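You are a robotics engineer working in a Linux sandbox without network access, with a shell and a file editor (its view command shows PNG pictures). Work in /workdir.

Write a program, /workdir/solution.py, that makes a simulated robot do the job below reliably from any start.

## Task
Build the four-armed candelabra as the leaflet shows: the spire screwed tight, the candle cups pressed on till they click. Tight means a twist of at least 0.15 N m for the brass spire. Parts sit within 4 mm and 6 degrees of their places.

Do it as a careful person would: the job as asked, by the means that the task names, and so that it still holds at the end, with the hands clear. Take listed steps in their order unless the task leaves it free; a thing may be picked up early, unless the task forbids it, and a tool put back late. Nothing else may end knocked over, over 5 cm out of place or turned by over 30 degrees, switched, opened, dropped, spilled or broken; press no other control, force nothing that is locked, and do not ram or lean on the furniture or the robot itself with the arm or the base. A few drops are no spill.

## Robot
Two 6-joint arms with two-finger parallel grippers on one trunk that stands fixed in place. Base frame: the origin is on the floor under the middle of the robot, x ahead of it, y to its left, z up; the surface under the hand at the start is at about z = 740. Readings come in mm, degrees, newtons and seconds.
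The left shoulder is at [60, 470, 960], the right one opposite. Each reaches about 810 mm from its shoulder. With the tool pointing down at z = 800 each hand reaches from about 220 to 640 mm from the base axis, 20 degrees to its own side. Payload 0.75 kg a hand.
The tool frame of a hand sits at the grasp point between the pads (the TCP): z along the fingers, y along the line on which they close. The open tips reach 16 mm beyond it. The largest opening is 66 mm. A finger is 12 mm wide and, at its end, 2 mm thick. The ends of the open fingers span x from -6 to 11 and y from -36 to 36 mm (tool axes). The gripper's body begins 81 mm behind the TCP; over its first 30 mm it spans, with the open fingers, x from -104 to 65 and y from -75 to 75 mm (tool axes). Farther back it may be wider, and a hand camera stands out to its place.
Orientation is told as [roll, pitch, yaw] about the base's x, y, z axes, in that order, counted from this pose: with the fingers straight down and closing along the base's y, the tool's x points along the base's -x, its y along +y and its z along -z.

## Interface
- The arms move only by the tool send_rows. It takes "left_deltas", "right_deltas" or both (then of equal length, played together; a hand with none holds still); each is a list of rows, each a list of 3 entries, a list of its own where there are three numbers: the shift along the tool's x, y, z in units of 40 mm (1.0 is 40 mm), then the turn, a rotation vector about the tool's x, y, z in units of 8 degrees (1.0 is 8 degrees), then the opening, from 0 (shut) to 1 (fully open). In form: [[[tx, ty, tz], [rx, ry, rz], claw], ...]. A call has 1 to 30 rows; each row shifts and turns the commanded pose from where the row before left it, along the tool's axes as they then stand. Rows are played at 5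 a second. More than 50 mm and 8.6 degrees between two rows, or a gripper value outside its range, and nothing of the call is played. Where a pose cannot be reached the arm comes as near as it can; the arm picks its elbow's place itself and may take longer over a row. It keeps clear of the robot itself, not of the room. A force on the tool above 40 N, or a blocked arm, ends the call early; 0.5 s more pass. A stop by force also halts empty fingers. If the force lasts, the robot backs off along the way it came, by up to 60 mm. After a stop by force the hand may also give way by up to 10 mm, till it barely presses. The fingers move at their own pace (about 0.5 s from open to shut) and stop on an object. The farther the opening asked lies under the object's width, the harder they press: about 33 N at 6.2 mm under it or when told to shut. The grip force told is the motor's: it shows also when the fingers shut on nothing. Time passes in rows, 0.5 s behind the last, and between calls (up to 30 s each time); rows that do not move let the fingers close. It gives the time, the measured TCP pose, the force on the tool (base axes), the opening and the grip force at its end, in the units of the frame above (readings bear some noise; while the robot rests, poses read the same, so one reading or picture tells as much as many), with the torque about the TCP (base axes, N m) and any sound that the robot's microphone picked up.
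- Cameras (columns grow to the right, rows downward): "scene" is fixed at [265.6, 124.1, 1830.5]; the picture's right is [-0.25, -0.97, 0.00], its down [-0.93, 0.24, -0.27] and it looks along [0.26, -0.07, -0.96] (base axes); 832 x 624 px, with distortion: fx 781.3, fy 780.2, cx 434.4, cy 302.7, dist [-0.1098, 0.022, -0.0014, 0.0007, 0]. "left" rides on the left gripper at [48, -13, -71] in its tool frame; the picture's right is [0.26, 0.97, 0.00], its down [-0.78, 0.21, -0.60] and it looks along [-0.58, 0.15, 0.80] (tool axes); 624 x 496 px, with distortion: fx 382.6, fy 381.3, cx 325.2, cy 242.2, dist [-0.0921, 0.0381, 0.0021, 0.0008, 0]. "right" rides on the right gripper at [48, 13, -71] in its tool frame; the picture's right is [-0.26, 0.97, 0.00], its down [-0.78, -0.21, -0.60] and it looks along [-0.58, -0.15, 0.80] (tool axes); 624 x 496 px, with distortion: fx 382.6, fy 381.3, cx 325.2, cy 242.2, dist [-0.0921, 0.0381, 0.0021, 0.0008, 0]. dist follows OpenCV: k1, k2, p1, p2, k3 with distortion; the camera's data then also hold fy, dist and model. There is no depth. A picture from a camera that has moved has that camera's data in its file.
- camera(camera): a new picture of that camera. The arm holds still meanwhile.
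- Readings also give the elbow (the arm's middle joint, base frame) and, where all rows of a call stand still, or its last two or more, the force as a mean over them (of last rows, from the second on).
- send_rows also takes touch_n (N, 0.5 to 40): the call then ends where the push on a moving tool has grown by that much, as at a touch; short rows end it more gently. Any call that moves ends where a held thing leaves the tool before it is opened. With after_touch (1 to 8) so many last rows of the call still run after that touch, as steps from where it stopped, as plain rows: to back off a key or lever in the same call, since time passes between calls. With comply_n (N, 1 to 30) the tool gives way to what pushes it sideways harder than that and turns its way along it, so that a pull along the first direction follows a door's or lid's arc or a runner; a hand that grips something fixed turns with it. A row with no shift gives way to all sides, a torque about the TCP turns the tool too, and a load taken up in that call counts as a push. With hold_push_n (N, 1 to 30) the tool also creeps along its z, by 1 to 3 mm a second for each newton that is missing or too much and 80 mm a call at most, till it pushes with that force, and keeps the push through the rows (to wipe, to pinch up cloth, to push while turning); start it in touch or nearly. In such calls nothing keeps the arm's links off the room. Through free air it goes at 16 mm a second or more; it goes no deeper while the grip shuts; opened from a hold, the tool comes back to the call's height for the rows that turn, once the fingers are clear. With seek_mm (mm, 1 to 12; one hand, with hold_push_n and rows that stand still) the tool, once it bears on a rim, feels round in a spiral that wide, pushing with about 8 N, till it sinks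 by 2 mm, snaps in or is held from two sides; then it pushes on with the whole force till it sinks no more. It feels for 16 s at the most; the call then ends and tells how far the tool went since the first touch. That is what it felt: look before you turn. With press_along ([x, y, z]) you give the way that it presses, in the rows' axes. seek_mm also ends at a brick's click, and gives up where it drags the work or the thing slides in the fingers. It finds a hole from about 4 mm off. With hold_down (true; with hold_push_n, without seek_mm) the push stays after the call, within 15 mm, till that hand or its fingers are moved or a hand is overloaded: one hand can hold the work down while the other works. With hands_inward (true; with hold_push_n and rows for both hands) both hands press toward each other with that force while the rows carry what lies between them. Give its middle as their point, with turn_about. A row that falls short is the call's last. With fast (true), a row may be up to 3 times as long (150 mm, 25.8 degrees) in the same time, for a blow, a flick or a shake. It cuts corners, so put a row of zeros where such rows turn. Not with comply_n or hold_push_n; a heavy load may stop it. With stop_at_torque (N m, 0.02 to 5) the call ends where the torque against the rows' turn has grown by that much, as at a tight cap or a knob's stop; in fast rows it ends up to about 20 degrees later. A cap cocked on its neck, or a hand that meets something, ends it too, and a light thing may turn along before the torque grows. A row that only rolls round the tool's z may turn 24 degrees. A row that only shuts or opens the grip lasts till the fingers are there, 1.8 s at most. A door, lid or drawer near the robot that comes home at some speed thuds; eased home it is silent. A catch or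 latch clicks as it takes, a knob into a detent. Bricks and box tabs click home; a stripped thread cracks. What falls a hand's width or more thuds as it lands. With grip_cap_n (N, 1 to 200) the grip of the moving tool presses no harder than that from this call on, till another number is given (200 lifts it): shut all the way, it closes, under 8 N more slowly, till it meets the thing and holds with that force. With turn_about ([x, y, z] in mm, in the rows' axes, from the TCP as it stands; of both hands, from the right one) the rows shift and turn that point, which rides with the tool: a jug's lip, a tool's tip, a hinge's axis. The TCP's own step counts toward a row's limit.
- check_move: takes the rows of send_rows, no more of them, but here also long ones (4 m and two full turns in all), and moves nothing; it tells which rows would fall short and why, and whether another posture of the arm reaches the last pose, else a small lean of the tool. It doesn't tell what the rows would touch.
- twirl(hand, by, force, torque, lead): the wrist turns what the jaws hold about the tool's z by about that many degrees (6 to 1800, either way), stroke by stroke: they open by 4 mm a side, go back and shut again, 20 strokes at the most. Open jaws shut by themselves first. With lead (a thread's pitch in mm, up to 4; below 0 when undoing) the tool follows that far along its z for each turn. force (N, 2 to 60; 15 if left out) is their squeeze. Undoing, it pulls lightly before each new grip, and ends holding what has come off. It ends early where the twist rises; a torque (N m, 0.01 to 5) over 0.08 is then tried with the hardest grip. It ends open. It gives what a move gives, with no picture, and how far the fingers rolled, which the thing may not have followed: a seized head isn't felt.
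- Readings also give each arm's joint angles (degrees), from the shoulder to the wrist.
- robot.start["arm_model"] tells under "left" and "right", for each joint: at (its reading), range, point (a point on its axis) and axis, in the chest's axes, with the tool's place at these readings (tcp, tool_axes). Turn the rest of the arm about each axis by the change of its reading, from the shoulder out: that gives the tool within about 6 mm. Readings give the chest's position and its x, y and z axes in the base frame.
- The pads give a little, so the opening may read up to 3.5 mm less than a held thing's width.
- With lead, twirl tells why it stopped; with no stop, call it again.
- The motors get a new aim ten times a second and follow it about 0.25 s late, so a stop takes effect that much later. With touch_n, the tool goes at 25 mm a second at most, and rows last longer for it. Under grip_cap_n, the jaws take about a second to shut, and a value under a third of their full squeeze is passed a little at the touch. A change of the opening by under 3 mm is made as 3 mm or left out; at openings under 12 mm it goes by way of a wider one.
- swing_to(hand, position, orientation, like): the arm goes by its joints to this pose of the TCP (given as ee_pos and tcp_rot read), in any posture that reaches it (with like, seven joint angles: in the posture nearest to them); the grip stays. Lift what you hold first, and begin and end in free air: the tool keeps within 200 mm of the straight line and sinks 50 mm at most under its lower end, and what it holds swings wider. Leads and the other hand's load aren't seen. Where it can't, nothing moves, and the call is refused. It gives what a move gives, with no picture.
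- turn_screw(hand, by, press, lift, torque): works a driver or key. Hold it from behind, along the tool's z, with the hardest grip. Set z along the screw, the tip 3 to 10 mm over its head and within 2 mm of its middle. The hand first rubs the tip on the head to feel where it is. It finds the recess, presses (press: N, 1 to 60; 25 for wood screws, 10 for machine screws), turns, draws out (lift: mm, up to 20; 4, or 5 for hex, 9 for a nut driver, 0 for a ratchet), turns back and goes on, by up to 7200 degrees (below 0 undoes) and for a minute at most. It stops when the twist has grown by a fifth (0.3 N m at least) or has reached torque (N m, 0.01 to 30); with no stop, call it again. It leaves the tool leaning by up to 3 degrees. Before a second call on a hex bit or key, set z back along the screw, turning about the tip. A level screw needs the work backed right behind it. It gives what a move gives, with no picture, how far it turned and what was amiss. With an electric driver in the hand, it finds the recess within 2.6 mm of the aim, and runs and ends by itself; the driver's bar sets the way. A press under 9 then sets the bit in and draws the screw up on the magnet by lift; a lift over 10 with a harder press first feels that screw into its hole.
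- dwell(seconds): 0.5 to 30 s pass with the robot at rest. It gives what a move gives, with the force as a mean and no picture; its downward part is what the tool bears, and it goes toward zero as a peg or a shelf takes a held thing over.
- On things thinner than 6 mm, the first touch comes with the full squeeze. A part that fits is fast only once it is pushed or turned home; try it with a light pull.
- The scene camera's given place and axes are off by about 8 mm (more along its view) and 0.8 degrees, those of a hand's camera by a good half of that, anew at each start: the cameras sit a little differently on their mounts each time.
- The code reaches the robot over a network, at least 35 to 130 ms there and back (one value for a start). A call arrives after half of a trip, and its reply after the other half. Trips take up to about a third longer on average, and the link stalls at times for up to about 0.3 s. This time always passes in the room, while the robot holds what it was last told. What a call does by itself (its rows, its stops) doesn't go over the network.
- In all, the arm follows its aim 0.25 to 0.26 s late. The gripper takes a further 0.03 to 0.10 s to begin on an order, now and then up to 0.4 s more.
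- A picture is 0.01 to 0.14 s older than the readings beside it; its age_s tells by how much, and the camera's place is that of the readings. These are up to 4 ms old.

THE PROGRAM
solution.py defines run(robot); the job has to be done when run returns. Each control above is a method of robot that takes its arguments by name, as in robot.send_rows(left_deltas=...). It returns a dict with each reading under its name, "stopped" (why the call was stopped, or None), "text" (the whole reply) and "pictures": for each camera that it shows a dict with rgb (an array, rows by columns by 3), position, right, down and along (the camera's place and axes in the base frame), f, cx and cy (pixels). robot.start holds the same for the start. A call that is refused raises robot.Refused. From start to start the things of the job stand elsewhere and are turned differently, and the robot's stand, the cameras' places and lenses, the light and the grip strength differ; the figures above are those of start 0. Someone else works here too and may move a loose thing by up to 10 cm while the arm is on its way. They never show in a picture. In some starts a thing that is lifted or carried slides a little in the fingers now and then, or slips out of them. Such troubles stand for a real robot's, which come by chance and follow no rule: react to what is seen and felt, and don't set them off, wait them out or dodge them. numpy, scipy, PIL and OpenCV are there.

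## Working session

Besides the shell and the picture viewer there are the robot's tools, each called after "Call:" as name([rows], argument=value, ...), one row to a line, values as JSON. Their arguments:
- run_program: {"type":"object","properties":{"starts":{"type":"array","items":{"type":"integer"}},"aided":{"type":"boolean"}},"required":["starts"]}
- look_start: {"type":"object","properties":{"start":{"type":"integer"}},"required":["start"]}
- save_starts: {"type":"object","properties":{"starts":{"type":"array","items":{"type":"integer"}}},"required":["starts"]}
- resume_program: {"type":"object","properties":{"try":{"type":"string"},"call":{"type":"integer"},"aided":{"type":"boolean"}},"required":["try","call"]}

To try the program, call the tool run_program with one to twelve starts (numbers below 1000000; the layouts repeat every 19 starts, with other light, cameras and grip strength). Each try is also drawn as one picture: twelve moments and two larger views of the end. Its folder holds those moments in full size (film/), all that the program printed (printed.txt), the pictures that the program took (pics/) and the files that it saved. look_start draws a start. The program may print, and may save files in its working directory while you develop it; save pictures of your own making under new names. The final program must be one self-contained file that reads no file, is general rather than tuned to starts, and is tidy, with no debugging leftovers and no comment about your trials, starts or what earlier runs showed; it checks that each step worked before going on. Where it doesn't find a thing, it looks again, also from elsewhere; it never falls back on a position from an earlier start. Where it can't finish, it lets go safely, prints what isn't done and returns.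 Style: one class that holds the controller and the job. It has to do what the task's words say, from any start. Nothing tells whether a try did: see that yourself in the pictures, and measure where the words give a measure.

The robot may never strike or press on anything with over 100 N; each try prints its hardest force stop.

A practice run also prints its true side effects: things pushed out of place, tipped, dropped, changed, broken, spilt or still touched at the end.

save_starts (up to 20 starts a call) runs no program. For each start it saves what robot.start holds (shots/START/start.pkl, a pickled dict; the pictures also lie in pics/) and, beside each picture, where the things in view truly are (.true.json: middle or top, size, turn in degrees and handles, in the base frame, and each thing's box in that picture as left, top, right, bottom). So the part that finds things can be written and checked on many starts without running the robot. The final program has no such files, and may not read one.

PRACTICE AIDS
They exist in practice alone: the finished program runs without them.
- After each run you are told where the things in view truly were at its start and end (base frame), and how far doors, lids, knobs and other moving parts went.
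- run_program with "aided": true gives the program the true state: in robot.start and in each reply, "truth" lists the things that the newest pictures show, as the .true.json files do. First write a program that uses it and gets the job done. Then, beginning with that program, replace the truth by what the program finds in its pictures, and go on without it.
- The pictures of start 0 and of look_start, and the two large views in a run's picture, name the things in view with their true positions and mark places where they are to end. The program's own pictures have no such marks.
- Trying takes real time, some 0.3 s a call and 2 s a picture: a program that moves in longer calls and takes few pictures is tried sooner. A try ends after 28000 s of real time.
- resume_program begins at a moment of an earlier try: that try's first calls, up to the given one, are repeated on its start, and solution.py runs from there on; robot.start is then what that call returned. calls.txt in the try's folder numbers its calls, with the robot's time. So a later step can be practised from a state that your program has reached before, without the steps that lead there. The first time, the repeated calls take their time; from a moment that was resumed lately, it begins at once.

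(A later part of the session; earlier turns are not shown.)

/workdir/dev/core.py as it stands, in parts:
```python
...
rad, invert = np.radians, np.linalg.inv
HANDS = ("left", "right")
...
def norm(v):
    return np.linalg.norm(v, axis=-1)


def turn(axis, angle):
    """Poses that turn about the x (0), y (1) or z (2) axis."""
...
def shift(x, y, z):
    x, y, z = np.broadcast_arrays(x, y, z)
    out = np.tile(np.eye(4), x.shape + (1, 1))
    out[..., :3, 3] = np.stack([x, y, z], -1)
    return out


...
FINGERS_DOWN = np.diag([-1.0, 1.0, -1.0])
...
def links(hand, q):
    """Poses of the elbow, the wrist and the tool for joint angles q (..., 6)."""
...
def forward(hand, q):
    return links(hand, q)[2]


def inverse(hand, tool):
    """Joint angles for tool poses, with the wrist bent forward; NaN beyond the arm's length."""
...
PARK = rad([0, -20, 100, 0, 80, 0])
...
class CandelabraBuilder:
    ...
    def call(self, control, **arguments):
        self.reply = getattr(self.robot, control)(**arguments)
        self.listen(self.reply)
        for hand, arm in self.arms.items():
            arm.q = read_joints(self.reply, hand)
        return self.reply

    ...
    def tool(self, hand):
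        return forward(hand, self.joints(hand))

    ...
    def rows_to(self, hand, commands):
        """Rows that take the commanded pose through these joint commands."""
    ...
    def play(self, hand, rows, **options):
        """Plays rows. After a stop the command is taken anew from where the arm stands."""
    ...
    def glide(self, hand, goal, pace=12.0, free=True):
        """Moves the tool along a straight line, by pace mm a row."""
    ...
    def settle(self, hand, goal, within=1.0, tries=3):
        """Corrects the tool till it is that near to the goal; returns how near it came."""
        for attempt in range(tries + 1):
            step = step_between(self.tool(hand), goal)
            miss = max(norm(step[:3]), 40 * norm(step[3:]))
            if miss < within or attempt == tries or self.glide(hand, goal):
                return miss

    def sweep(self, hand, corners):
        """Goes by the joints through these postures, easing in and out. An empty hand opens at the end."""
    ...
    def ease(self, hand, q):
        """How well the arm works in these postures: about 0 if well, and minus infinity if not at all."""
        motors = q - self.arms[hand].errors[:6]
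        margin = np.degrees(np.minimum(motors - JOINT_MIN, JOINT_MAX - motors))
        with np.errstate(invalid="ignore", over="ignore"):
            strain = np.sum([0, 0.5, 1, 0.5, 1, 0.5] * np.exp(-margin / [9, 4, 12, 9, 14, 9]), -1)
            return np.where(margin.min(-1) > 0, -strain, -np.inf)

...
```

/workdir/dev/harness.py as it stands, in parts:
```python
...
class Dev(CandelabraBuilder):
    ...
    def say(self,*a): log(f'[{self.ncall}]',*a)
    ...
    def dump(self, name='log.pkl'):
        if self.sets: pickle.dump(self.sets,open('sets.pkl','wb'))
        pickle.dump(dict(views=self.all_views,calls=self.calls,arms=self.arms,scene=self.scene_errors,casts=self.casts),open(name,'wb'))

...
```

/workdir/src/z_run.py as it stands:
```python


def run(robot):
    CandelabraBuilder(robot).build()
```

```bash
cd /workdir; cat src/c_shape.py src/c_sparts.py src/d_fit.py
```

```text
# ---------------------------------------------------------------- shapes of the parts

GRAIN = 0.9


def lattice(*axes):
    return np.stack(np.meshgrid(*axes, indexing="ij"), -1).reshape(-1, len(axes))


def skin(rings, square=False, grain=GRAIN):
    """Surface points and normals of rings: centre (3), axis (3), radius, radial and axial normal."""
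    count = 4 * (1.7 * rings[:, 6] / grain + 1).astype(int)
    angle = np.concatenate([2 * np.pi * (np.arange(n) + 0.5) / n for n in count])[:, None]
    rings = np.repeat(rings, count, 0)
    spoke = out = np.cos(angle) * np.cross([0, 1, 0], rings[:, 3:6]) + np.sin(angle) * [0, 1, 0]
    if square:
        spoke = spoke / np.abs(spoke).max(1, keepdims=True)
        out = np.trunc(spoke)
    return rings[:, :3] + rings[:, 6:7] * spoke, rings[:, 7:8] * out + rings[:, 8:9] * rings[:, 3:6]


def turned(profile, at=(0, 0, 0), square=False):
    """A round or square solid from its outline (radius, height, radius, ...), from the bottom up."""
    def rings_of(places, normals):
        return np.c_[np.outer(places[:, 1], UP) + at, np.tile(UP, (len(places), 1)), places[:, 0], normals]

    profile = np.reshape(profile, (-1, 2)).astype(float)
    sides = np.diff(profile, axis=0)
    outward = unit(sides) @ [[0, -1], [1, 0]]
    count = (norm(sides) / GRAIN).astype(int) + 1
    places = np.concatenate([np.linspace(a, a + d, 2 * n + 1)[1::2] for a, d, n in zip(profile, sides, count)])
    rings = rings_of(places, np.repeat(outward, count, 0))
    convex = np.sum(sides[1:] * outward[:-1], 1) < 0
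    corners, before = skin(rings_of(profile[1:-1], outward[:-1])[convex], square)
    creases = [np.c_[corners, before, skin(rings_of(profile[1:-1], outward[1:])[convex], square)[1]]]
    walls = rings[rings[:, 7] > 0.2]
    for x, y in [(1, 1), (1, -1), (-1, 1), (-1, -1)] * square:
        faces = [np.outer(walls[:, 7], way) + np.outer(walls[:, 8], UP) for way in ([x, 0, 0], [0, y, 0])]
        creases.append(np.hstack([walls[:, :3] + np.outer(walls[:, 6], [x, y, 0])] + faces))
    return SimpleNamespace(skin=np.hstack(skin(rings, square)), creases=np.vstack(creases),
                           rings=walls[:0] if square else walls)


def tube(path, radius):
    """A bent rod through these (x, z) points."""
    path = np.insert(np.reshape(path, (-1, 2)), 1, 0, axis=1).astype(float)
    along = np.r_[0, np.cumsum(norm(np.diff(path, axis=0)))]
    curve, marks = CubicSpline(along, path), np.arange(0, along[-1], GRAIN)
    rings = np.c_[curve(marks), unit(curve(marks, 1)), np.tile([radius, 1, 0], (len(marks), 1))]
    return SimpleNamespace(skin=np.hstack(skin(rings)), creases=np.zeros((0, 9)), rings=rings)


def bar(low, high, grain=GRAIN):
    """A box between two corners."""
    points = lattice(*[np.linspace(a, b, int((b - a) / grain) + 2) for a, b in zip(low, high)])
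    out = (points == high).astype(float) - (points == low)
    faces = np.abs(out).sum(1)
    edges = out[faces == 2]
    first = edges * (np.abs(edges).cumsum(1) == 1)
    return SimpleNamespace(skin=np.c_[points, unit(out)][faces > 0], rings=np.zeros((0, 9)),
                           creases=np.c_[points[faces == 2], first, edges - first])


def moved(piece, pose):
    def move(table):
        turned_columns = [table[:, i:i + 3] @ pose[:3, :3].T for i in range(3, min(table.shape[1], 9), 3)]
        return np.hstack([carry(pose, table[:, :3])] + turned_columns)
    return SimpleNamespace(skin=move(piece.skin), creases=move(piece.creases),
                           rings=np.c_[move(piece.rings[:, :6]), piece.rings[:, 6:]])


def cropped(piece, centre, radius):
    return SimpleNamespace(**{key: table[norm(table[:, :3] - centre) < radius] for key, table in vars(piece).items()})


def thinned(points, spacing):
    return points[np.sort(np.unique(np.floor(points[:, :3] / spacing) @ [1e8, 1e4, 1], return_index=True)[1])]


def solid(pieces, folds=1, rod=False):
    """Joins pieces. It looks the same after so many turns about z (0: round), and may have the steel rod on z.

    The core lies just under the skin and tells what the solid hides."""
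    shape = SimpleNamespace(**{key: np.vstack([getattr(p, key) for p in pieces]) for key in ("skin", "creases", "rings")},
                            folds=folds, rod=rod)
    shape.core = thinned(shape.skin[:, :3] - 1.3 * shape.skin[:, 3:], 0.9).astype(np.float32)
    shape.cloud, shape.screen = thinned(shape.skin, 2.5), thinned(shape.core, 2.0)
    shape.inner = (shape.cloud[:, :3] - 2 * shape.cloud[:, 3:])[::len(shape.cloud) // 120 + 1]
    low, high = shape.cloud[:, :3].min(0), shape.cloud[:, :3].max(0)
    shape.middle = (low + high) / 2
    shape.reach = norm(shape.cloud[:, :3] - shape.middle).max()
    return shape


SOCKET, PIN, TENON = 29.0, 72.0, 22.0
QUARTERS = turn(2, np.arange(4) * np.pi / 2)
TRAY_HALF, FELT, RIM = np.array([120.3, 360.3]), 12.0, 7.2
RACK_PLACE, RACK_HOLES = shift(-10, 250, 46), (-75, -25, 25, 75)
PEGS = [(85, -140 - 60 * i, 3, 12) for i in range(4)] + [(95, 90, 3, 12), (90, 150, 4, 12), (75, 235, 4, 14), (80, 320, 4, 14)] \
    + [(x, y, 6, 15) for x in (-80, 5) for y in (-190, -280)]


def make_tray():
    (x, y), pegs = TRAY_HALF, [turned([r, 0, r, h, 0, h], (x, y, FELT)) for x, y, r, h in PEGS]
    rims = [bar((x - RIM, -y, 0), (x, y, FELT), 2), bar((-x, y - RIM, 0), (x, y, FELT), 2)]
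    return solid(rims + [moved(rim, QUARTERS[2]) for rim in rims] + pegs + [moved(SHAPES["rack"], RACK_PLACE)])


def make_shapes():
    def hole(x, y, z, half):
        return turned([half + 1, z, half, z, half, z - 1], (x, y, 0), square=True)

    socket = [turned([0, 0, 9.4, 0, 9.4, 26.7, 0, 26.7], (SOCKET, 0, 0)), hole(SOCKET, 0, 26.7, 4.2), bar((12, -3, 6), (20.5, 3, 22.5))]
    return dict(
        rack=solid([bar((-12, -95, -32), (12, 95, 0), 1.2)] + [hole(0, y, 0, 4.4) for y in RACK_HOLES], folds=2),
        foot=solid([turned([0, 0, 62.5, 0, 62.5, 6, 61.5, 8.5, 55, 11, 45, 18, 28, 25, 15.5, 29.5, 15.3, 34, 0, 34]),
                    turned([3.5, 34, 3.5, 164, 2.4, 171], square=True), turned([3, 169, 3, 186, 0, 186])], folds=4, rod=True),
        stem=solid([turned([5, 1, 5, 0, 14, 0, 14.3, 3, 10.8, 5.8, 10.1, 9.7, 15.3, 15, 18, 21.3, 18.7, 27.7, 17, 34.8, 12.9, 45.8,
                            9.8, 55, 9.8, 59, 12.6, 63.5, 13.4, 66, 5, 66, 5, 65])], folds=0),
        hub=solid([turned([0, 0, 12.4, 0, 12.4, 40, 0, 40]), hole(0, 0, 40, 3.7)]
                  + [moved(piece, quarter) for quarter in QUARTERS for piece in socket], folds=4),
        knop=solid([turned([4.9, 1, 4.9, 0, 12, 0, 12, 3, 9.7, 5.5, 13.2, 12, 14.3, 17, 13.2, 22, 9.7, 28.5, 12, 31, 12, 34,
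                            4.9, 34, 4.9, 33])], folds=0),
        spire=solid([turned([3.4, 1, 3.4, 0, 11.2, 0, 11.2, 14, 6.3, 19.7, 9.3, 26.3, 8.5, 29, 4.2, 36, 2.9, 46, 0.7, 58, 0, 58])],
                    folds=0),
        arm=solid([turned([0, -22, 3.1, -22, 4, -20.5, 4, 0], square=True),
                   turned([0, 0, 7, 0, 7, 3.5, 6.5, 5.5, 6.5, 20.4, 4.4, 25, 1.5, 27.7, 0, 27.7]),
                   tube([6, 14.8, 16, 18.1, 25, 14.1, 30.1, 6.6, 33.9, -2, 41.2, -11.6, 52, -15, 62.4, -11.2, 69.5, -3.7, 72, 4.7], 3.5),
                   turned([3.5, 4.7, 6.7, 9, 6.8, 20, 9.4, 24, 9.4, 24.6, 3.5, 24.6, 3.5, 42, 1.3, 45.4, 0, 45.4], (PIN, 0, 0))],
                  folds=1),
        pan=solid([turned([4.3, 1, 4.3, 0, 10, 0, 18, 3, 24.1, 8.5, 24.1, 9, 18, 5, 7.9, 3, 7.9, 10, 4.3, 10, 4.3, 9])], folds=0),
        cup=solid([turned([4.5, 1, 4.5, 0, 8.8, 0, 8.8, 3.6, 6.9, 7, 7.6, 12.2, 12.4, 16.5, 12.7, 33.3, 15.6, 37.3, 15.6, 38, 11.6, 38,
                           10.3, 33, 10, 19, 0, 19])], folds=0))


# ---------------------------------------------------------------- the robot's own shape


def block(*slices):
    """A convex block through rectangles (z, x from, x to, y from, y to): its planes and its surface."""
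    corners = np.array([[x, y, s[0]] for s in slices for x in s[1:3] for y in s[3:5]], float)
    hull = ConvexHull(corners)
    a, b = (w.ravel() for w in np.meshgrid(*[np.linspace(0, 1, 120)] * 2))
    surface = np.concatenate(np.c_[a, b, 1 - a - b][a + b <= 1] @ corners[hull.simplices])
    return SimpleNamespace(planes=np.unique(hull.equations.round(6), axis=0).astype(np.float32), corners=corners,
                           surface=np.vstack([corners, surface]))


FINGER_SLICES = np.array([[15.5, -1.5, 8, 0, 2.2], [-35, -22, 22, 3.5, 25], [-52, -29, 30, 5, 28], [-75, -23, 23, 5, 31]])
FINGERS = block(*FINGER_SLICES), block(*FINGER_SLICES * [1, 1, 1, -1, -1])
GRIPPER = (block([-73, -30, 30, -78, 78], [-105, -30, 30, -78, 78]),
           block([-84, -40, 30, -30, 30], [-228, -32, 32, -32, 32]),
           block([-95, -122, -40, -30, 30], [-143, -122, -40, -30, 30]),
           block([-68, 42, 60, -24, 24], [-82, 28, 67, -26, 26], [-96, 28, 60, -24, 24]))
FOREARM_BLOCK = block([-35, -FOREARM, 20, -36, 36], [45, -FOREARM, 20, -36, 36])
UPPER_BLOCK = block([-45, -UPPER_ARM, 35, -48, 48], [45, -UPPER_ARM, 35, -48, 48])


def hand_blocks(tool, gap):
    return [(f, tool @ shift(0, side * gap / 2, 0)) for f, side in zip(FINGERS, (1, -1))] + [(b, tool) for b in GRIPPER]


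def arm_blocks(hand, q, gap):
    """The blocks of one arm, each with its pose."""
    elbow, wrist, tool = links(hand, q)
    upper = elbow @ turn(1, ELBOW_CRANK - np.asarray(q)[..., 2])
    return hand_blocks(tool, gap) + [(FOREARM_BLOCK, wrist), (UPPER_BLOCK, upper)]


def behind_blocks(eye, points, blocks, margin):
    """Which points these blocks hide from the eye."""
    hidden = np.zeros(len(points), bool)
    for shape, pose in blocks:
        normals = shape.planes[:, :3] @ pose[:3, :3].T
        height = normals @ (eye - pose[:3, 3]) + shape.planes[:, 3] - margin
        slope = (points - eye) @ normals.T + 1e-9
        enter = np.where(slope < 0, -height / slope, 0).max(1)
        hidden |= (enter < np.where(slope > 0, -height / slope, 1).min(1)) & (enter > 0) & (enter < 1)
    return hidden


def behind_points(eye, points, cover, cell):
    """Which points a cloud that is dense on cells of this size hides from the eye."""
    way = points.mean(0) - eye
    frame = facing(way, np.array([0.31, 0.52, 0.79]), eye)[:3, :3].astype(np.float32)
    a, b = (points - eye) @ frame, (cover - eye.astype(np.float32)) @ frame
    cells_a, cells_b = (np.floor(p[:, :2] * (norm(way) / cell / np.maximum(p[:, 2:], 20))).astype(int) for p in (a, b))
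    low, size = cells_a.min(0) - 1, np.ptp(cells_a, axis=0) + 3
    nearest = np.full(size[0] * size[1], np.inf, np.float32)
    np.minimum.at(nearest, np.clip(cells_b - low, 0, size - 1) @ [size[1], 1], b[:, 2])
    return nearest[(cells_a - low) @ [size[1], 1]] < a[:, 2] - 1.5 * cell


def in_sight(view, points, cover=None, margin=1.0):
    """Which points lie in the picture, hidden neither by the robot nor by the covering cloud."""
    pixels, depth = project(view, points)
    seen = (depth > 30) & np.all((pixels > 4) & (pixels < np.array(view.rgb.shape[1::-1]) - 5), 1)
    if seen.any():
        seen[seen] = ~behind_blocks(view.pose[:3, 3], points[seen], view.blocks, margin)
    if seen.any() and cover is not None and len(cover):
        seen[seen] = ~behind_points(view.pose[:3, 3], points[seen], cover, 3.0)
    return seen


# ---------------------------------------------------------------- fitting outlines


def outline(shape, eye, budget):
    """Edge points seen from the eye (in the shape's frame), the way across each, and which bound the brass."""
    centre, axis, (radius, radial, axial) = shape.rings[:, :3], shape.rings[:, 3:6], shape.rings[:, 6:].T
    height = np.sum((eye - centre) * axis, 1)
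    toward = eye - centre - height[:, None] * axis
    cosine = (radial * radius - axial * height) / (radial * norm(toward) + 1e-9)
    sine, valid = np.sqrt(1 - np.clip(cosine, -1, 1) ** 2), np.abs(cosine) < 1
    points, across = [], []
    for side in (1, -1):
        spoke = cosine[:, None] * unit(toward) + side * sine[:, None] * np.cross(axis, unit(toward))
        points.append((centre + radius[:, None] * spoke)[valid])
        across.append((radial[:, None] * spoke + axial[:, None] * axis)[valid])
    place, first, second = shape.creases[:, :3], shape.creases[:, 3:6], shape.creases[:, 6:]
    front_a, front_b = (np.einsum("ij,ij->i", eye - place, n) > 0 for n in (first, second))
    outer = front_a ^ front_b
    keep = outer | (front_a & (np.einsum("ij,ij->i", first, second) < 0.5))
    way = unit(np.cross(np.cross(first[keep], second[keep]), eye - place[keep]))
    across.append(way * np.sign(np.sum(way * (first + second)[keep], 1, keepdims=True)))
    points, across = np.vstack(points + [place[keep]]), np.vstack(across)
    outer = np.r_[np.ones(2 * valid.sum(), bool), outer[keep]] & ~(shape.rod & (norm(points[:, :2]) < 5.2) & (points[:, 2] < 187))
    pick = np.flatnonzero(~behind_points(eye, points, shape.core, 1.1))
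    pick = pick[::len(pick) // budget + 1]
    return points[pick], across[pick], outer[pick]


def sample(image, pixels):
    return cv2.remap(image, pixels.astype(np.float32), None, cv2.INTER_LINEAR, borderMode=cv2.BORDER_REPLICATE)


def find_edges(view, shape, pose, span, cover, budget):
    """Searches the picture across the shape's edges, up to span mm to each side."""
    eye = view.pose[:3, 3]
    points, across, outer = outline(shape, carry(invert(pose), eye[None])[0], budget)
    points, across = carry(pose, points), across @ pose[:3, :3].T
    seen = in_sight(view, points, cover)
    if seen.sum() < 6:
        return None
    points, across, outer = points[seen], across[seen], outer[seen]
    pixels, depth = project(view, points)
    step = project(view, points + 0.1 * across)[0] - pixels
    pixel = 0.1 / norm(step)
    count = int(np.clip(span / pixel.mean(), 2, 30)) + 2
    offsets = np.arange(-count, count + 1.0)
    lines = sample(colour_maps(view), pixels[:, None] + offsets[:, None] * unit(step)[:, None])
    change = lines[:, 2:] - lines[:, :-2]
    strength = norm(change[..., :3])
    left, top, right = strength[:, :-2], strength[:, 1:-1], strength[:, 2:]
    place = offsets[2:-2] + np.clip(0.5 * (left - right) / (left + right - 2 * top - 1e-6), -0.5, 0.5)
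    merit = (top >= left) * (top > right) * top**2 / (top**2 + (0.25 * lines[:, 2:-2, 0] + 2) ** 2)
    brass_inside = np.abs(lines[:, :-4, 3]) - np.abs(lines[:, 4:, 3])
    merit *= np.where(outer[:, None], np.clip(0.6 + brass_inside, 0.15, 1), 0.6)
    return SimpleNamespace(points=points, across=across, pixel=pixel, place=place * pixel[:, None], merit=merit)


def belief(shape, pose, spread, pivot=None):
    """A shape's likely pose, and how far it may be off (mm, radians) along and about the pivot's axes."""
    pivot = pose @ shift(*shape.middle) if pivot is None else pivot
    return SimpleNamespace(shape=shape, pose=pose, pivot=pivot, on_pivot=invert(pivot) @ pose, motion=np.eye(4),
                           spread=np.repeat(spread, 6 // len(spread)), support=0.0, count=0, views=[])


def fit(beliefs, views, spans, cover, slacks=None, budget=220):
    """Refines the poses till the shapes' edges lie on the pictures' edges.

    Each camera may be out of place by its slack. Each belief gets its support, the share of its
    edge points that found an edge, and its doubt, the covariance of its motion. Returns the first."""
    views, first_view = [copy(v) for v in views], 6 * len(beliefs)
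    prior = 1 / np.concatenate([b.spread for b in beliefs] + [np.repeat(slacks or [0.2] * len(views), 3)]) ** 2
    offsets, stiffness = np.zeros((len(views), 3)), np.diag(prior)
    for span in spans:
        found = []
        for i, b in enumerate(beliefs):
            screen = np.vstack([cover] + [carry(o.pose, o.shape.screen) for o in beliefs if o is not b]).astype(np.float32)
            for j, view in enumerate(views):
                edges = find_edges(view, b.shape, b.pose, span, screen, budget)
                if edges:
                    across, arm = edges.across @ b.pivot[:3, :3], carry(invert(b.pivot), edges.points) - b.motion[:3, 3]
                    edges.lever, edges.owner = np.zeros((len(arm), len(prior))), np.full(len(arm), i)
                    edges.lever[:, 6 * i:6 * i + 6] = np.c_[across, np.cross(arm, across)]
                    edges.lever[:, first_view + 3 * j:first_view + 3 * j + 3] = -edges.across
                    found.append(edges)
        if not found:
            break
        width = max(e.place.shape[1] for e in found)
        place, merit = (np.vstack([np.pad(getattr(e, key), ((0, 0), (0, width - e.place.shape[1]))) for e in found])
                        for key in ("place", "merit"))
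        pixel, lever, owner = (np.concatenate([getattr(e, key) for e in found]) for key in ("pixel", "lever", "owner"))
        strayed = np.concatenate([step_between(np.eye(4), b.motion) for b in beliefs] + [offsets.ravel()])
        rows, step, noise = np.arange(len(pixel)), np.zeros(len(prior)), np.hypot(0.6 * pixel, 0.2)
        for leeway in span * np.array([0.6, 0.4, 0.3, 0.2, 0.12, 0.06, 0]):
            miss = place - (lever @ step)[:, None]
            chance = merit / (1 + (miss / np.hypot(noise, leeway)[:, None]) ** 2 / 2) ** 2
            best = chance.argmax(1)
            weight = chance[rows, best] / (8 * noise**2)
            stiffness = lever.T @ (lever * weight[:, None]) + np.diag(prior)
            step = np.linalg.solve(stiffness, lever.T @ (weight * place[rows, best]) - prior * strayed)
        for i, b in enumerate(beliefs):
            b.motion, b.count = nudged(b.motion, step[6 * i:6 * i + 6]), np.sum(owner == i)
            b.pose, b.support = b.pivot @ b.motion @ b.on_pivot, chance[owner == i].max(1).sum() / max(b.count, 1)
        for view, offset, more in zip(views, offsets, step[first_view:].reshape(-1, 3)):
            offset += more
            view.pose = shift(*more) @ view.pose
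    for i, b in enumerate(beliefs):
        b.doubt, b.views = np.linalg.inv(stiffness)[6 * i:6 * i + 6, 6 * i:6 * i + 6], views
    return beliefs[0]


CONTRASTS = np.array([[0.2, 0.2, 0.2], [0, 2, -2], [2, -2, 0]])


def colour_ratios(rgb):
    """Logarithmic brightness, warmth (red over green) and yellowness (green over blue)."""
    red, green, blue = np.moveaxis(np.log(cv2.GaussianBlur(rgb.astype(np.float32), (0, 0), 0.7) + 6), 2, 0)
    return (red + green + blue) / 3, red - green, green - blue


def colour_cast(views):
    """A camera's cast, from how the wooden table looks to it."""
    _, warm, yellow = colour_ratios(np.vstack([v.rgb[::3, ::3] for v in views]))
    wood = (np.abs(warm - 0.22) < 0.1) & (np.abs(yellow - 0.2) < 0.1)
    return float(np.median(warm[wood])) - 0.21, float(np.median(yellow[wood])) - 0.2


def colour_maps(view):
    """Per pixel: three colour measures for edges, and how much it looks like brass (1) or copper (-1)."""
    if not view.maps:
        bright, warm, yellow = colour_ratios(view.rgb)
        warm, yellow = warm - view.cast[0], yellow - view.cast[1]
        border = np.interp(warm, [-0.5, -0.25, -0.08, -0.02, 0.03, 0.12, 0.2, 0.3, 0.45],
                           [0.4, 0.35, 0.28, 0.12, 0.12, 0.28, 0.37, 0.44, 0.7])
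        brass = np.clip(0.5 + (yellow - border) / 0.07, 0, 1) * np.clip((bright - 3.2) * 2, 0, 1)
        brass = np.maximum(brass, 0.5 * (view.rgb.min(2) > 235))
        copper = np.clip((warm - 0.2 - 0.35 * np.maximum(yellow, 0.2)) / 0.06, 0, 1) * np.clip((bright - 3.2) * 2, 0, 1)
        disc = cv2.getStructuringElement(cv2.MORPH_ELLIPSE, (11, 11))
        brass = np.where(bright > 4.9, cv2.morphologyEx(brass, cv2.MORPH_CLOSE, disc), brass)
        contrast = cv2.transform(cv2.GaussianBlur(view.rgb.astype(np.float32), (0, 0), 0.7), CONTRASTS)
        view.maps.append(np.dstack([contrast, brass - copper]).astype(np.float32))
    return view.maps[0]
```

```bash
cd /workdir; cat src/e_find.py; cat dev/sum.sh dev/st.py dev/ed.py dev/mk.sh dev/u.py
```

```text
# ---------------------------------------------------------------- finding things

CELL = 2.0
TABLE_LOW, TABLE_HIGH = np.array([216.0, -680.0, 734.0]), np.array([824.0, 600.0, 846.0])


def read_map(view, image, points):
    pixels = np.clip(np.rint(project(view, points)[0]).astype(int), 0, np.array(image.shape[::-1]) - 1)
    return image[pixels[:, 1], pixels[:, 0]]


def find_tray(views):
    """The tray's pose, from its green felt and then from its edges."""
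    xs, ys = np.arange(250, 800, 4.0), np.arange(-600, 600, 4.0)
    points, green = lattice(xs, ys, [TABLE + FELT]), 0
    for view in views:
        green = green + in_sight(view, points) * (read_map(view, colour_ratios(view.rgb)[1], points) - view.cast[0] < -0.25)
    patches, _ = ndimage.label(np.reshape(green > 1, (len(xs), len(ys))))
    felt = points[patches.ravel() == np.bincount(patches[patches > 0], minlength=2)[1:].argmax() + 1]
    centre, _, angle = cv2.minAreaRect(felt[:, :2].astype(np.float32))
    guess = shift(*centre, TABLE) @ turn(2, rad((angle + 45) % 90 - 45))
    return fit([belief(make_tray(), guess, (10.0, 0.01))], views, (10, 6, 3, 2), cover_of([]), budget=400).pose


def find_leaflet(marks):
    """The pose of the leaning leaflet's lower edge, from the marks on its print."""
    marks = marks[(marks[:, 2] > 785) & (marks[:, 2] < 1020) & (np.abs(marks[:, 0] - 290 - 0.57 * marks[:, 2]) < 70)]
    terms, weight = np.c_[np.ones(len(marks)), marks[:, 1]], np.ones(len(marks))
    ahead = marks[:, 0] - 0.57 * (marks[:, 2] - TABLE)
    for _ in range(20):
        line = np.linalg.lstsq(terms * weight[:, None], ahead * weight, rcond=None)[0]
        weight = 1 / np.hypot(1, (terms @ line - ahead) / 2)
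    middle = np.mean(np.percentile(marks[weight > 0.5, 1], [0.5, 99.5]))
    return shift(line[0] + line[1] * middle, middle, TABLE) @ turn(2, -np.arctan(line[1]))


def metal_volume(views, low, high):
    """For each cell, the share of the views that see metal there; copper counts below zero."""
    counts = np.ceil((high - low) / (4 * CELL)).astype(int)
    blocks = lattice(*map(np.arange, counts)) * 4
    centres = low + (blocks + 1.5) * CELL
    seen = np.array([in_sight(v, centres, margin=3.0) for v in views])
    metal = [colour_maps(v)[..., 3] for v in views]
    votes = sum(s * read_map(v, cv2.dilate(np.abs(m), np.ones((13, 13))), centres) for v, m, s in zip(views, metal, seen))
    likely = (votes > 0.6 * seen.sum(0)) & (seen.sum(0) >= 2)
    cells = (blocks[likely, None] + lattice(*[np.arange(4)] * 3)).reshape(-1, 3)
    seen, share = np.repeat(seen[:, likely], 64, 1), np.zeros((2, len(cells)))
    for view, image, mine in zip(views, metal, seen):
        found = read_map(view, image, low + cells[mine] * CELL)
        share[:, mine] += [np.abs(found), found]
    volume = np.zeros(counts * 4, np.float32)
    volume[tuple(cells.T)] = (share[0] / seen.sum(0)) ** 3 * np.where(share[1] < -0.2 * share[0], -1, 1)
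    return volume


def spread_out(points, count):
    """So many of the points, each as far as can be from those before it."""
    chosen, distance = [], norm(points - points.mean(0)) + 1000
    for _ in range(count):
        chosen.append(points[distance.argmax()])
        distance = np.minimum(distance, norm(points - chosen[-1]))
    return np.array(chosen)


def orientations(folds, step, most_tilt):
    """Turns, about a step apart, that look different on a shape with so many folds (0: round)."""
    tilts = np.arange(0, most_tilt + 1e-6, step)
    ways = np.array([(t, a) for t in tilts for a in np.arange(0, 2 * np.pi - step / 2, step / max(np.sin(t), 1e-3))])
    spins = turn(2, np.arange(0, 2 * np.pi / folds - 1e-6, step) if folds else [0.0])
    return ((turn(2, ways[:, 1]) @ turn(1, ways[:, 0]))[:, None] @ spins).reshape(-1, 4, 4)


@cache
def template(kind):
    """Probes inside and around a shape, in many orientations, and the weight of each."""
    shape, (anchor, most_tilt) = SHAPES[kind], SEARCH[kind]
    cloud, tree = shape.cloud[shape.cloud[:, 2] < (28 if kind == "foot" else 99)], cKDTree(shape.cloud[:, :3])
    exposed = np.all([tree.query(cloud[:, :3] + d * cloud[:, 3:])[0] > 0.85 * d for d in (4.5, 9)], 0)
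    around = spread_out(cloud[exposed], 96)
    inside = spread_out(cloud, 48)
    probes = np.vstack([inside[:, :3] - 2.2 * inside[:, 3:], around[:, :3] + 4.5 * around[:, 3:]]) - anchor
    turns = orientations(0, rad(4), rad(most_tilt)) if kind == "foot" else orientations(shape.folds, rad(15), rad(most_tilt))
    sideways = np.clip(1.05 - 1.4 * np.abs(turns[:, 2, :3] @ around[:, 3:].T), 0.02, 1)
    weights = np.hstack([np.full((len(turns), 48), 1 / 48), -0.8 * sideways / sideways.sum(1, keepdims=True)])
    return turns @ shift(*-np.array(anchor)), np.rint(carry(turns, probes) / CELL).astype(np.int32), weights.T.astype(np.float32)


def propose(kind, volume, low, count):
    """Distinct poses at which the shape fills the volume best and has free space around it."""
    shape, (turns, probes, weights) = SHAPES[kind], template(kind)
    border = np.abs(probes).max() + 1
    field = np.pad((np.clip(volume, 0, 1) * 50).astype(np.uint8), border)
    offsets = (probes @ field.strides).T.astype(np.int32)
    cells = 2 * np.argwhere(ndimage.uniform_filter(volume, 3)[::2, ::2, ::2] > 0.4)
    seeds, field = ((cells + border) @ field.strides).astype(np.int32), field.ravel()
    if not len(seeds):
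        return []
    first = sum(field[seeds[:, None] + offsets[k]] for k in range(5))
    tally = np.cumsum(np.bincount(first.ravel(), minlength=256)[::-1])[::-1]
    seed, way = np.nonzero(first >= max(50, np.argmax(tally < 500000) - 1))
    score = sum(field[seeds[seed] + offset[way]] * weight[way] for offset, weight in zip(offsets, weights)) / 50
    order, poses = np.argsort(-score)[:40000], []
    found, score = shift(*(low + cells[seed[order]] * CELL).T) @ turns[way[order]], score[order]
    marks = [[0, 0, -22], [0, 0, 28], [PIN, 0, 45]] if kind == "arm" else [[0, 0, 0], [0, 0, 40]]
    places, middles = carry(found, np.array(marks)), carry(found, shape.middle[None])[:, 0]
    while len(poses) < count and len(score) and score.max() > 0.08:
        best = score.argmax()
        poses.append(found[best])
        score[norm(places - places[best]).max(1) < 12] = 0
        score[norm(middles - middles[best]) < 20] *= 0.85
    return poses


def carve(volume, low, shape, pose, margin):
    """Empties the cells in and near a shape."""
    points, cells = carry(pose, shape.cloud[:, :3]), np.argwhere(volume)
    cells = cells[norm(low + cells * CELL - points.mean(0)) < 2 * shape.reach]
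    distance, nearest = cKDTree(points).query(low + cells * CELL)
    inside = np.sum((low + cells * CELL - points[nearest]) * (shape.cloud[nearest, 3:] @ pose[:3, :3].T), 1) < 0
    volume[tuple(cells[(distance < margin) | (inside & (distance < 20))].T)] = 0


def overlap(a, b):
    """The share of the smaller part that runs through the other."""
    a, b = sorted((a, b), key=lambda part: len(SHAPES[part.kind].cloud))
    points, cloud = carry(invert(b.pose) @ a.pose, SHAPES[a.kind].inner), SHAPES[b.kind].cloud
    distance, nearest = cKDTree(cloud[:, :3]).query(points)
    return np.mean((np.sum((points - cloud[nearest, :3]) * cloud[nearest, 3:], 1) < 0) & (distance < 15) | (distance < 2))


def cover_of(parts):
    return np.vstack([np.zeros((0, 3))] + [carry(p.pose, SHAPES[p.kind].screen) for p in parts]).astype(np.float32)


def over_floor(tray, points):
    """How high points lie over the table or the tray."""
    local = carry(invert(tray), points)
    return local[..., 2] - FELT * np.all(np.abs(local[..., :2]) < TRAY_HALF, -1)


def judge(kind, pose, views, cover, tray, spans=(3, 2), budget=110):
    """A part fitted from this guess, with a merit that tells how well it explains the pictures."""
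    shape = SHAPES[kind]
    views = best_views(views, shape, pose, 6)
    cover = cover[norm(cover[:, :2] - pose[:2, 3]) < 200]
    part = fit([belief(shape, pose, (6.0, 0.25))], views, spans, cover, budget=budget)
    lowest = np.percentile(over_floor(tray, carry(part.pose, shape.cloud[:, :3])), 0.5)
    resting = np.interp(lowest, [-9, -3, 10, 14], [0.5, 1, 1, 0.85]) * (1 + 0.03 * part.pose[2, 2])
    coloured = min(1, filled(shape, part.pose, views, cover, PAINT[kind]) / 0.75)
    merit = part.support / USUAL_SUPPORT[kind] * min(1, part.count / 150) * coloured * resting
    return SimpleNamespace(kind=kind, pose=part.pose, merit=merit)


def rested(kind, pose, tray):
    """The pose moved up or down onto the floor."""
    return shift(0, 0, -np.percentile(over_floor(tray, carry(pose, SHAPES[kind].cloud[:, :3])), 0.3)) @ pose


def look_alikes(part):
    """Poses at which a part looks much the same as at its own."""
    if part.kind == "foot":
        return part.pose @ turn(2, rad([0, 22.5, 45, 67.5]))
    waist = shift(0, 0, dict(hub=13.4, pan=9, knop=17, stem=30, cup=25).get(part.kind, 0))
    return [part.pose] + [part.pose @ waist @ turn(0, np.pi) @ invert(waist)] * bool(waist[2, 3])


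def find_parts(views, wanted, volume, low, known, tray, least_merit):
    """Looks for so many parts of each kind in the volume, apart from the known ones."""
    found = []
    for part in known:
        carve(volume, low, SHAPES[part.kind], part.pose, 9 if part.kind == "foot" else 4)
    for kinds, effort, least in [(("foot", "knop"), 5, 0.7), (wanted, 4, 0.75), (wanted, 16, 0.7), (wanted, 40, 0)]:
        missing = {kind: wanted.get(kind, 0) - sum(p.kind == kind for p in found) for kind in kinds}
        cover, pool = cover_of(known + found), []
        for kind in (kind for kind in kinds if missing[kind]):
            guesses = propose(kind, PAINT[kind] * volume, low, effort + 3 * missing[kind])
            spans = (12, 8, 5, 3) if kind == "foot" else (5, 3)
            rough = sorted((judge(kind, pose, views, cover, tray, spans, 70) for pose in guesses), key=lambda p: -p.merit)
            fine = [judge(kind, pose, views, cover, tray) for p in rough[:effort // 4 + 2 * missing[kind]] for pose in look_alikes(p)]
            fine = sorted(fine, key=lambda p: -p.merit)
            pool += fine + [judge(kind, rested(kind, p.pose, tray), views, cover, tray, (3, 3, 2)) for p in fine[:2 * missing[kind]]]
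        for part in sorted(pool, key=lambda p: -p.merit):
            if missing[part.kind] and part.merit > max(least, least_merit) and all(overlap(part, p) < 0.12 for p in known + found):
                found.append(part)
                missing[part.kind] -= 1
                carve(volume, low, SHAPES[part.kind], part.pose, 9 if part.kind == "foot" else 4)
    return found


def filled(shape, pose, views, cover, paint):
    """The share of the shape's visible picture that has its colour."""
    points, found = carry(pose, shape.inner), [np.zeros(1)]
    for view in views:
        around = project(view, points[in_sight(view, points, cover)])[0][:, None] + [[-1.5, 0], [1.5, 0], [0, 1.5], [0, -1.5]]
        found += [(paint * sample(colour_maps(view), around)[..., 3]).max(1)] if len(around) else []
    return np.mean(np.clip(np.concatenate(found), 0, 1))


def best_views(views, shape, pose, count):
    """The views that show most of the shape, and largest."""
    points = carry(pose, shape.inner)
    worth = np.array([in_sight(v, points).mean() ** 2 * v.lens[0, 0] / norm(v.pose[:3, 3] - points[0]) for v in views])
    return [views[i] for i in np.argsort(-worth)[:count] if worth[i] > 0.1]


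SHAPES = make_shapes()
# For each kind: a point deep inside it, and the largest tilt at which it is looked for.
SEARCH = dict(foot=((0, 0, 16), 16), knop=((0, 0, 17), 180), hub=((0, 0, 25), 180), stem=((0, 0, 26), 180), pan=((0, 0, 5), 180),
              cup=((0, 0, 22), 180), spire=((0, 0, 9), 180), arm=((0, 0, 12), 180))
PAINT = dict.fromkeys(SEARCH, 1) | {"knop": -1}
COUNT = dict(foot=1, stem=1, hub=1, knop=1, spire=1, arm=4, pan=4, cup=4)
USUAL_SUPPORT = dict(foot=0.35, stem=0.46, hub=0.42, knop=0.44, spire=0.5, arm=0.46, pan=0.55, cup=0.35)
LEAST_MERIT, LEAST_SUPPORT = 0.55, 0.1
#!/bin/bash
for p in "$@"; do for d in /workdir/runs/$p*; do echo "== $(basename $d)"; grep -E "TROUBLE|Traceback|Error|END|STOP|SOUND (thud|crack)|search|SWITCH" $d/log.txt | cut -c1-${W:-190} | head -${N:-30}; done; done
from u import *
def state(run,call):
    b=CandelabraBuilder.__new__(CandelabraBuilder); b.__dict__.update(pickle.load(open(glob.glob(f'/workdir/runs/{run}*/state_{call}.pkl')[0],'rb')))
    b.furniture=furniture(b.tray,b.leaflet); b.chance=np.random.default_rng(0); b.reply={h+'_finger_gap':(a.width if a.held else a.opening) for h,a in b.arms.items()}
    return b
def tilt(T): return round(float(np.degrees(np.arccos(-T[2,2]))))
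def views_of(run):
    L=load(run); d=glob.glob(f'/workdir/runs/{run}*')[0]
    fs=sorted(glob.glob(d+'/pics/*.png'),key=lambda f:int(f.split('/')[-1].split('_')[0])); fs=[f for f in fs if not f.split('/')[-1].startswith('000_')]
    js={}
    for f in fs: js.setdefault(f.split('_')[-1][:-4],[]).append((f,np.array(json.load(open(f[:-4]+'.json'))['position'])))
    b=CandelabraBuilder.__new__(CandelabraBuilder); b.arms=L['arms']; b.scene_errors=L['scene']; b.casts=L['casts']
    V={v.ncall:v for v in L['views']}; cur={c:0 for c in js}
    for v in L['views']:
        c=v.camera
        while norm(js[c][cur[c]][1]-v.told[:3,3])>0.05: cur[c]+=1
        v.file=js[c][cur[c]][0]; cur[c]+=1
    def get(n):
        v=copy(V[n]); v.rgb=cv2.imread(v.file)[...,::-1].copy(); v.maps=[]; return b.locate(v)
    return get,list(V)
def ov(v,items,centre,radius,size=400):
    c,d=project(v,centre[None]); r=min(radius*v.lens[0,0]/max(d[0],30),330); s=size/2/r; M=np.array([[s,0,size/2-s*c[0,0]],[0,s,size/2-s*c[0,1]]])
    im=cv2.warpAffine(np.ascontiguousarray(v.rgb[...,::-1]),M,(size,size),flags=cv2.INTER_CUBIC)
    for (sh,T),col in zip(items,((0,0,255),(255,255,0),(0,255,0))):
        P,A,O=outline(sh,carry(invert(T),v.pose[None,:3,3])[0],int(150*max(1,sh.reach/radius)**1.5)); P=carry(T,P)
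        if len(P):
            for p in project(v,P[in_sight(v,P)])[0]@M[:,:2].T+M[:,2]: cv2.circle(im,(int(p[0]*16),int(p[1]*16)),14,col,-1,cv2.LINE_AA,4)
    return im
def show(ims,n=4):
    ims=list(ims)
    while len(ims)%n: ims.append(ims[0]*0)
    cv2.imwrite('/workdir/view/f.png',np.vstack([np.hstack(ims[i:i+n]) for i in range(0,len(ims),n)]))
def sd(a,b): d=step_between(a,b); return f'{d[:3]}{np.degrees(d[3:])}'
def sub(f,a,b,cnt=1):
    f='/workdir/'+(f if '/' in f else 'src/'+f); s=open(f).read(); assert a in s,(f,a); open(f,'w').write(s.replace(a,b,cnt))
def between(f,a,b,new):
    f='/workdir/'+(f if '/' in f else 'src/'+f); s=open(f).read(); i=s.index(a); j=s.index(b,i+1) if b else len(s); open(f,'w').write(s[:i]+new+s[j:])
#!/bin/bash
cd /workdir; cat src/[a-y]_*.py > dev/core.py
if [ -n "$1" ]; then (echo 'import os; os.environ["OPENBLAS_NUM_THREADS"]="1"'; cat dev/core.py dev/harness.py "$@") > solution.py; else cat dev/core.py src/z_run.py > solution.py; fi
python3 -m py_compile solution.py
import os; os.environ["OPENBLAS_NUM_THREADS"]="1"
import sys,pickle,time,json,glob; sys.path.insert(0,'/workdir/dev')
from core import *
from sheet import sheet
np.set_printoptions(precision=1, suppress=True, linewidth=200)
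def load(d):
    return pickle.load(open(glob.glob(f'/workdir/runs/{d}*/log.pkl')[0],'rb'))
def bgr(v): return np.ascontiguousarray(v.rgb[...,::-1])
def builder(L):
    b=CandelabraBuilder.__new__(CandelabraBuilder); b.arms=L['arms']; b.scene_errors=L['scene']; b.casts={c:colour_cast([v for v in L['views'][:19] if v.camera==c]) for c in ('scene',)+HANDS}; return b
def oldviews(run,b):
    out={}
    for f in sorted(glob.glob(f'/workdir/runs/{run}/pics/*.png')):
        j=json.load(open(f[:-4]+'.json')); cam=f[:-4].split('_')[-1]
        if cam=='scene': continue
        told=told_camera_pose(j); T=told@invert(b.arms[cam].mount)
        qs=[inverse(cam,T,s) for s in (1,-1)]
        v=SimpleNamespace(camera=cam,rgb=cv2.imread(f)[...,::-1].copy(),lens=np.array([[j['f'],0,j['cx']],[0,j['fy'],j['cy']],[0,0,1.]]),dist=np.array(j['dist'],float),told=told,motors={cam:qs[0],OTHER[cam]:PARK},gaps={h:66 for h in HANDS},maps=None,qs=qs)
        out[int(os.path.basename(f)[:3])]=b.locate(v)
    return out
def ortho(v,frame,xr,yr,sc=8,grid=5):
    """picture resampled on the frame's x-z plane"""
    xs=np.arange(xr[0],xr[1],1/sc); zs=np.arange(yr[1],yr[0],-1/sc)
    X,Z=np.meshgrid(xs,zs); p,_=project(v,carry(frame,np.c_[X.ravel(),0*X.ravel(),Z.ravel()]))
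    im=cv2.remap(bgr(v),p.reshape(X.shape+(2,)).astype(np.float32),None,cv2.INTER_CUBIC); o=im.copy()
    for x in range(int(np.ceil(xr[0]/grid))*grid,int(xr[1]),grid):
        i=int((x-xr[0])*sc); o[:,i]=(255,0,0) if x%10 else (0,0,255)
        if x%10==0: cv2.putText(im,str(x),(i-8,12),0,.4,(0,0,0),1); cv2.putText(o,str(x),(i-8,12),0,.4,(0,0,0),1)
    for z in range(int(np.ceil(yr[0]/grid))*grid+grid,int(yr[1]),grid):
        i=int((yr[1]-z)*sc); o[i]=(255,0,0) if z%10 else (0,0,255)
        if z%10==0: cv2.putText(im,str(z),(0,i),0,.4,(0,0,0),1); cv2.putText(o,str(z),(0,i),0,.4,(0,0,0),1)
    return cv2.addWeighted(im,.65,o,.35,0)
def ray(v,px):
    return unit(np.c_[undistort(v,px),np.ones(len(px))]@v.pose[:3,:3].T)
def onplane(v,px,z):
    r=ray(v,np.array(px,float)); e=v.pose[:3,3]; return e+r*((np.asarray(z)-e[2])/r[:,2])[:,None]
def loadb(d):
    L=load(d); b=builder(L)
    for v in L['views']: v.maps=[]; b.locate(v)
    return L,b
def overlay(v,items,size=300,pad=1.15,cover=None,whole=False):
    """items: (shape,pose); crop round the first"""
    sh,T=items[0]; c,d=project(v,carry(T,sh.middle[None])); r=sh.reach*v.lens[0,0]/d[0]*pad if not isinstance(pad,tuple) else 0
    if isinstance(pad,tuple): c,d=project(v,carry(T,np.array([pad[:3]],float))); r=pad[3]*v.lens[0,0]/d[0]
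    s=size/2/r; M=np.array([[s,0,size/2-s*c[0,0]],[0,s,size/2-s*c[0,1]]]); sz=(size,size)
    if whole: s=whole; M=np.array([[s,0,(s-1)/2],[0,s,(s-1)/2]],float); sz=(int(v.rgb.shape[1]*s),int(v.rgb.shape[0]*s))
    im=cv2.warpAffine(bgr(v),M,sz,flags=cv2.INTER_CUBIC)
    for sh,T in items:
        P,A,O=outline(sh,carry(invert(T),v.pose[None,:3,3])[0],int(max(150,size*.9)) if not isinstance(pad,tuple) else 5000); P=carry(T,P); ok=in_sight(v,P,cover)
        for p,o in zip(project(v,P[ok])[0]@M[:,:2].T+M[:,2],O[ok]): cv2.circle(im,(int(p[0]*16),int(p[1]*16)),14,(0,0,255) if o else (255,0,255),-1,cv2.LINE_AA,4)
    return im
def seen_share(v,sh,T): return in_sight(v,carry(T,sh.cloud[::7,:3])).mean()
KIND={'candelabra foot':'foot','baluster stem':'stem','four-way hub':'hub','copper knop':'knop','brass spire':'spire','scroll arm':'arm','drip pan':'pan','candle cup':'cup'}
def surv(n):
    L=pickle.load(open(f'/workdir/surv/{n}.pkl','rb')); b=builder(L)
    for v in L['views']: v.maps=[]; b.locate(v)
    T=[]
    for v in L['views']:
        for t in (v.truth or []):
            if not any(norm(np.subtract(t['centre'],o['centre']))<5 for o in T): T.append(t)
    L['truth']=T
    return L,b
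```

View /workdir/start0/pics/000_scene.png

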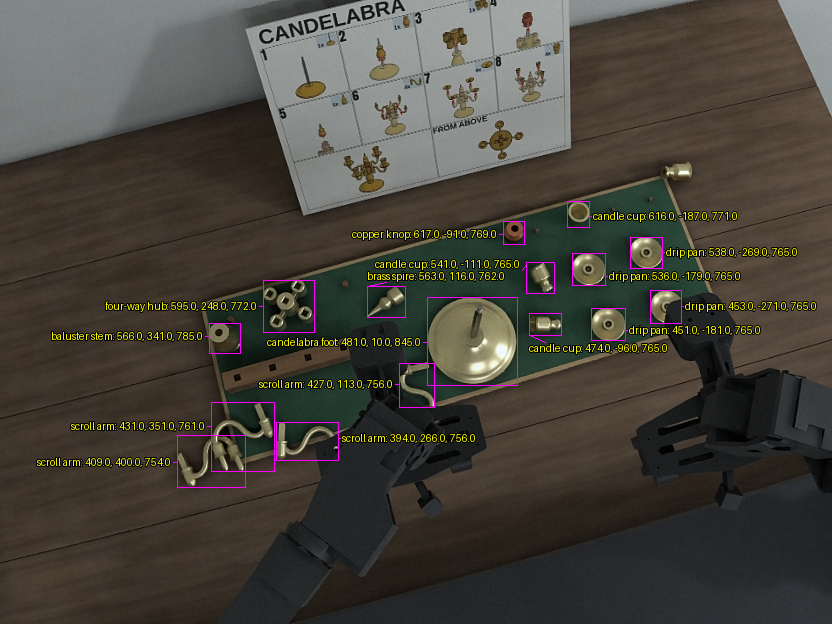

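```bash
cd /workdir; cp -r src dev/src_bak2; cat > dev/x30.py <<'EOF'
def run(robot):
    b=Dev(robot); rng=np.random.default_rng(int(robot.start['left_ee_pos'][0]*10))
    for h in HANDS: b.sweep(h,[PARK])
    def resync(h,q):
        T=forward(h,q)
        r=b.call('swing_to',hand=h,position=T[:3,3].tolist(),orientation=Rotation.from_matrix(T[:3,:3]@FINGERS_DOWN).as_euler('xyz',degrees=True).tolist(),like=np.insert(np.degrees(q),2,0).tolist())
        b.arms[h].command=q; return r
    def probe(h,tag):
        a=b.arms[h]; c=a.command.copy(); out=[]
        for s in (1,-1):
            b.play(h,b.rows_to(h,[c+s*rad(4),c+s*rad(2),c,c,c])); out.append(np.degrees(a.q-c))
        b.say(tag,h,'mid',np.array2string((out[0]+out[1])/2,precision=2),'half',np.array2string((out[0]-out[1])/2,precision=2))
    for h in HANDS: probe(h,'synced')
    t=b.reply['time_s']; r=resync('left',b.arms['left'].command.copy()); b.say('swing',r['time_s']-t,r['text'])
    for h in HANDS: probe(h,'after swing')
    for k in range(2):
        h='left'; a=b.arms[h]; c=a.command.copy()
        st=b.play(h,b.rows_to(h,np.linspace(c,c+rad([10,10,-10,10,10,10])*(-1)**k,12)),touch_n=0.5); b.say('stop',st)
        for h in HANDS: b.play(h,b.rows_to(h,[c,c,c])); probe(h,'after stop')
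        for h in HANDS: t=b.reply['time_s']; resync(h,b.arms[h].command.copy()); b.say('t',b.reply['time_s']-t)
        for h in HANDS: probe(h,'resynced')
    for h in HANDS:
        n=0
        while n<5:
            T=shift(325+rng.uniform(-70,70),10+rng.uniform(-70,70),1030)@turn(2,rad(rng.uniform(0,360)))@turn(1,rad(180+rng.uniform(0,90)))@turn(2,np.pi*rng.integers(2))
            q=inverse(h,T)
            if not b.ease(h,q)>-0.8 or links(h,q)[1][2,3]<1040: continue
            n+=1; lever=invert(T)@shift(*(T[:3,3]+[0,0,-25]))
            def at(): return (b.tool(h)@lever)[:3,3]-(T@lever)[:3,3]
            for mode in (0,1):
                b.sweep(h,[inverse(h,shift(0,0,12)@T)]); G=shift(*rng.normal(size=2)*2,0)@T; T0=T; T=G; seq=[]; c0=b.ncall
                if mode==0:
                    b.settle(h,shift(0,0,5)@T); seq.append(at())
                else:
                    for i in range(4):
                        b.glide(h,shift(0,0,8)@T); b.glide(h,shift(0,0,2.5)@T,2); seq.append(at())
                        if norm(at()[:2])<0.5: break
                for z in (-4,-13): b.glide(h,shift(0,0,z)@T,3,free=False); seq.append(at())
                b.say('entry',h,mode,b.ncall-c0,*seq); T=T0
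                b.sweep(h,[(PARK+q)/2+rad([0,-8,0,0,0,0])])
        b.sweep(h,[PARK])
    b.dump()
EOF
bash dev/mk.sh dev/x30.py
```

```text
(no output)
```

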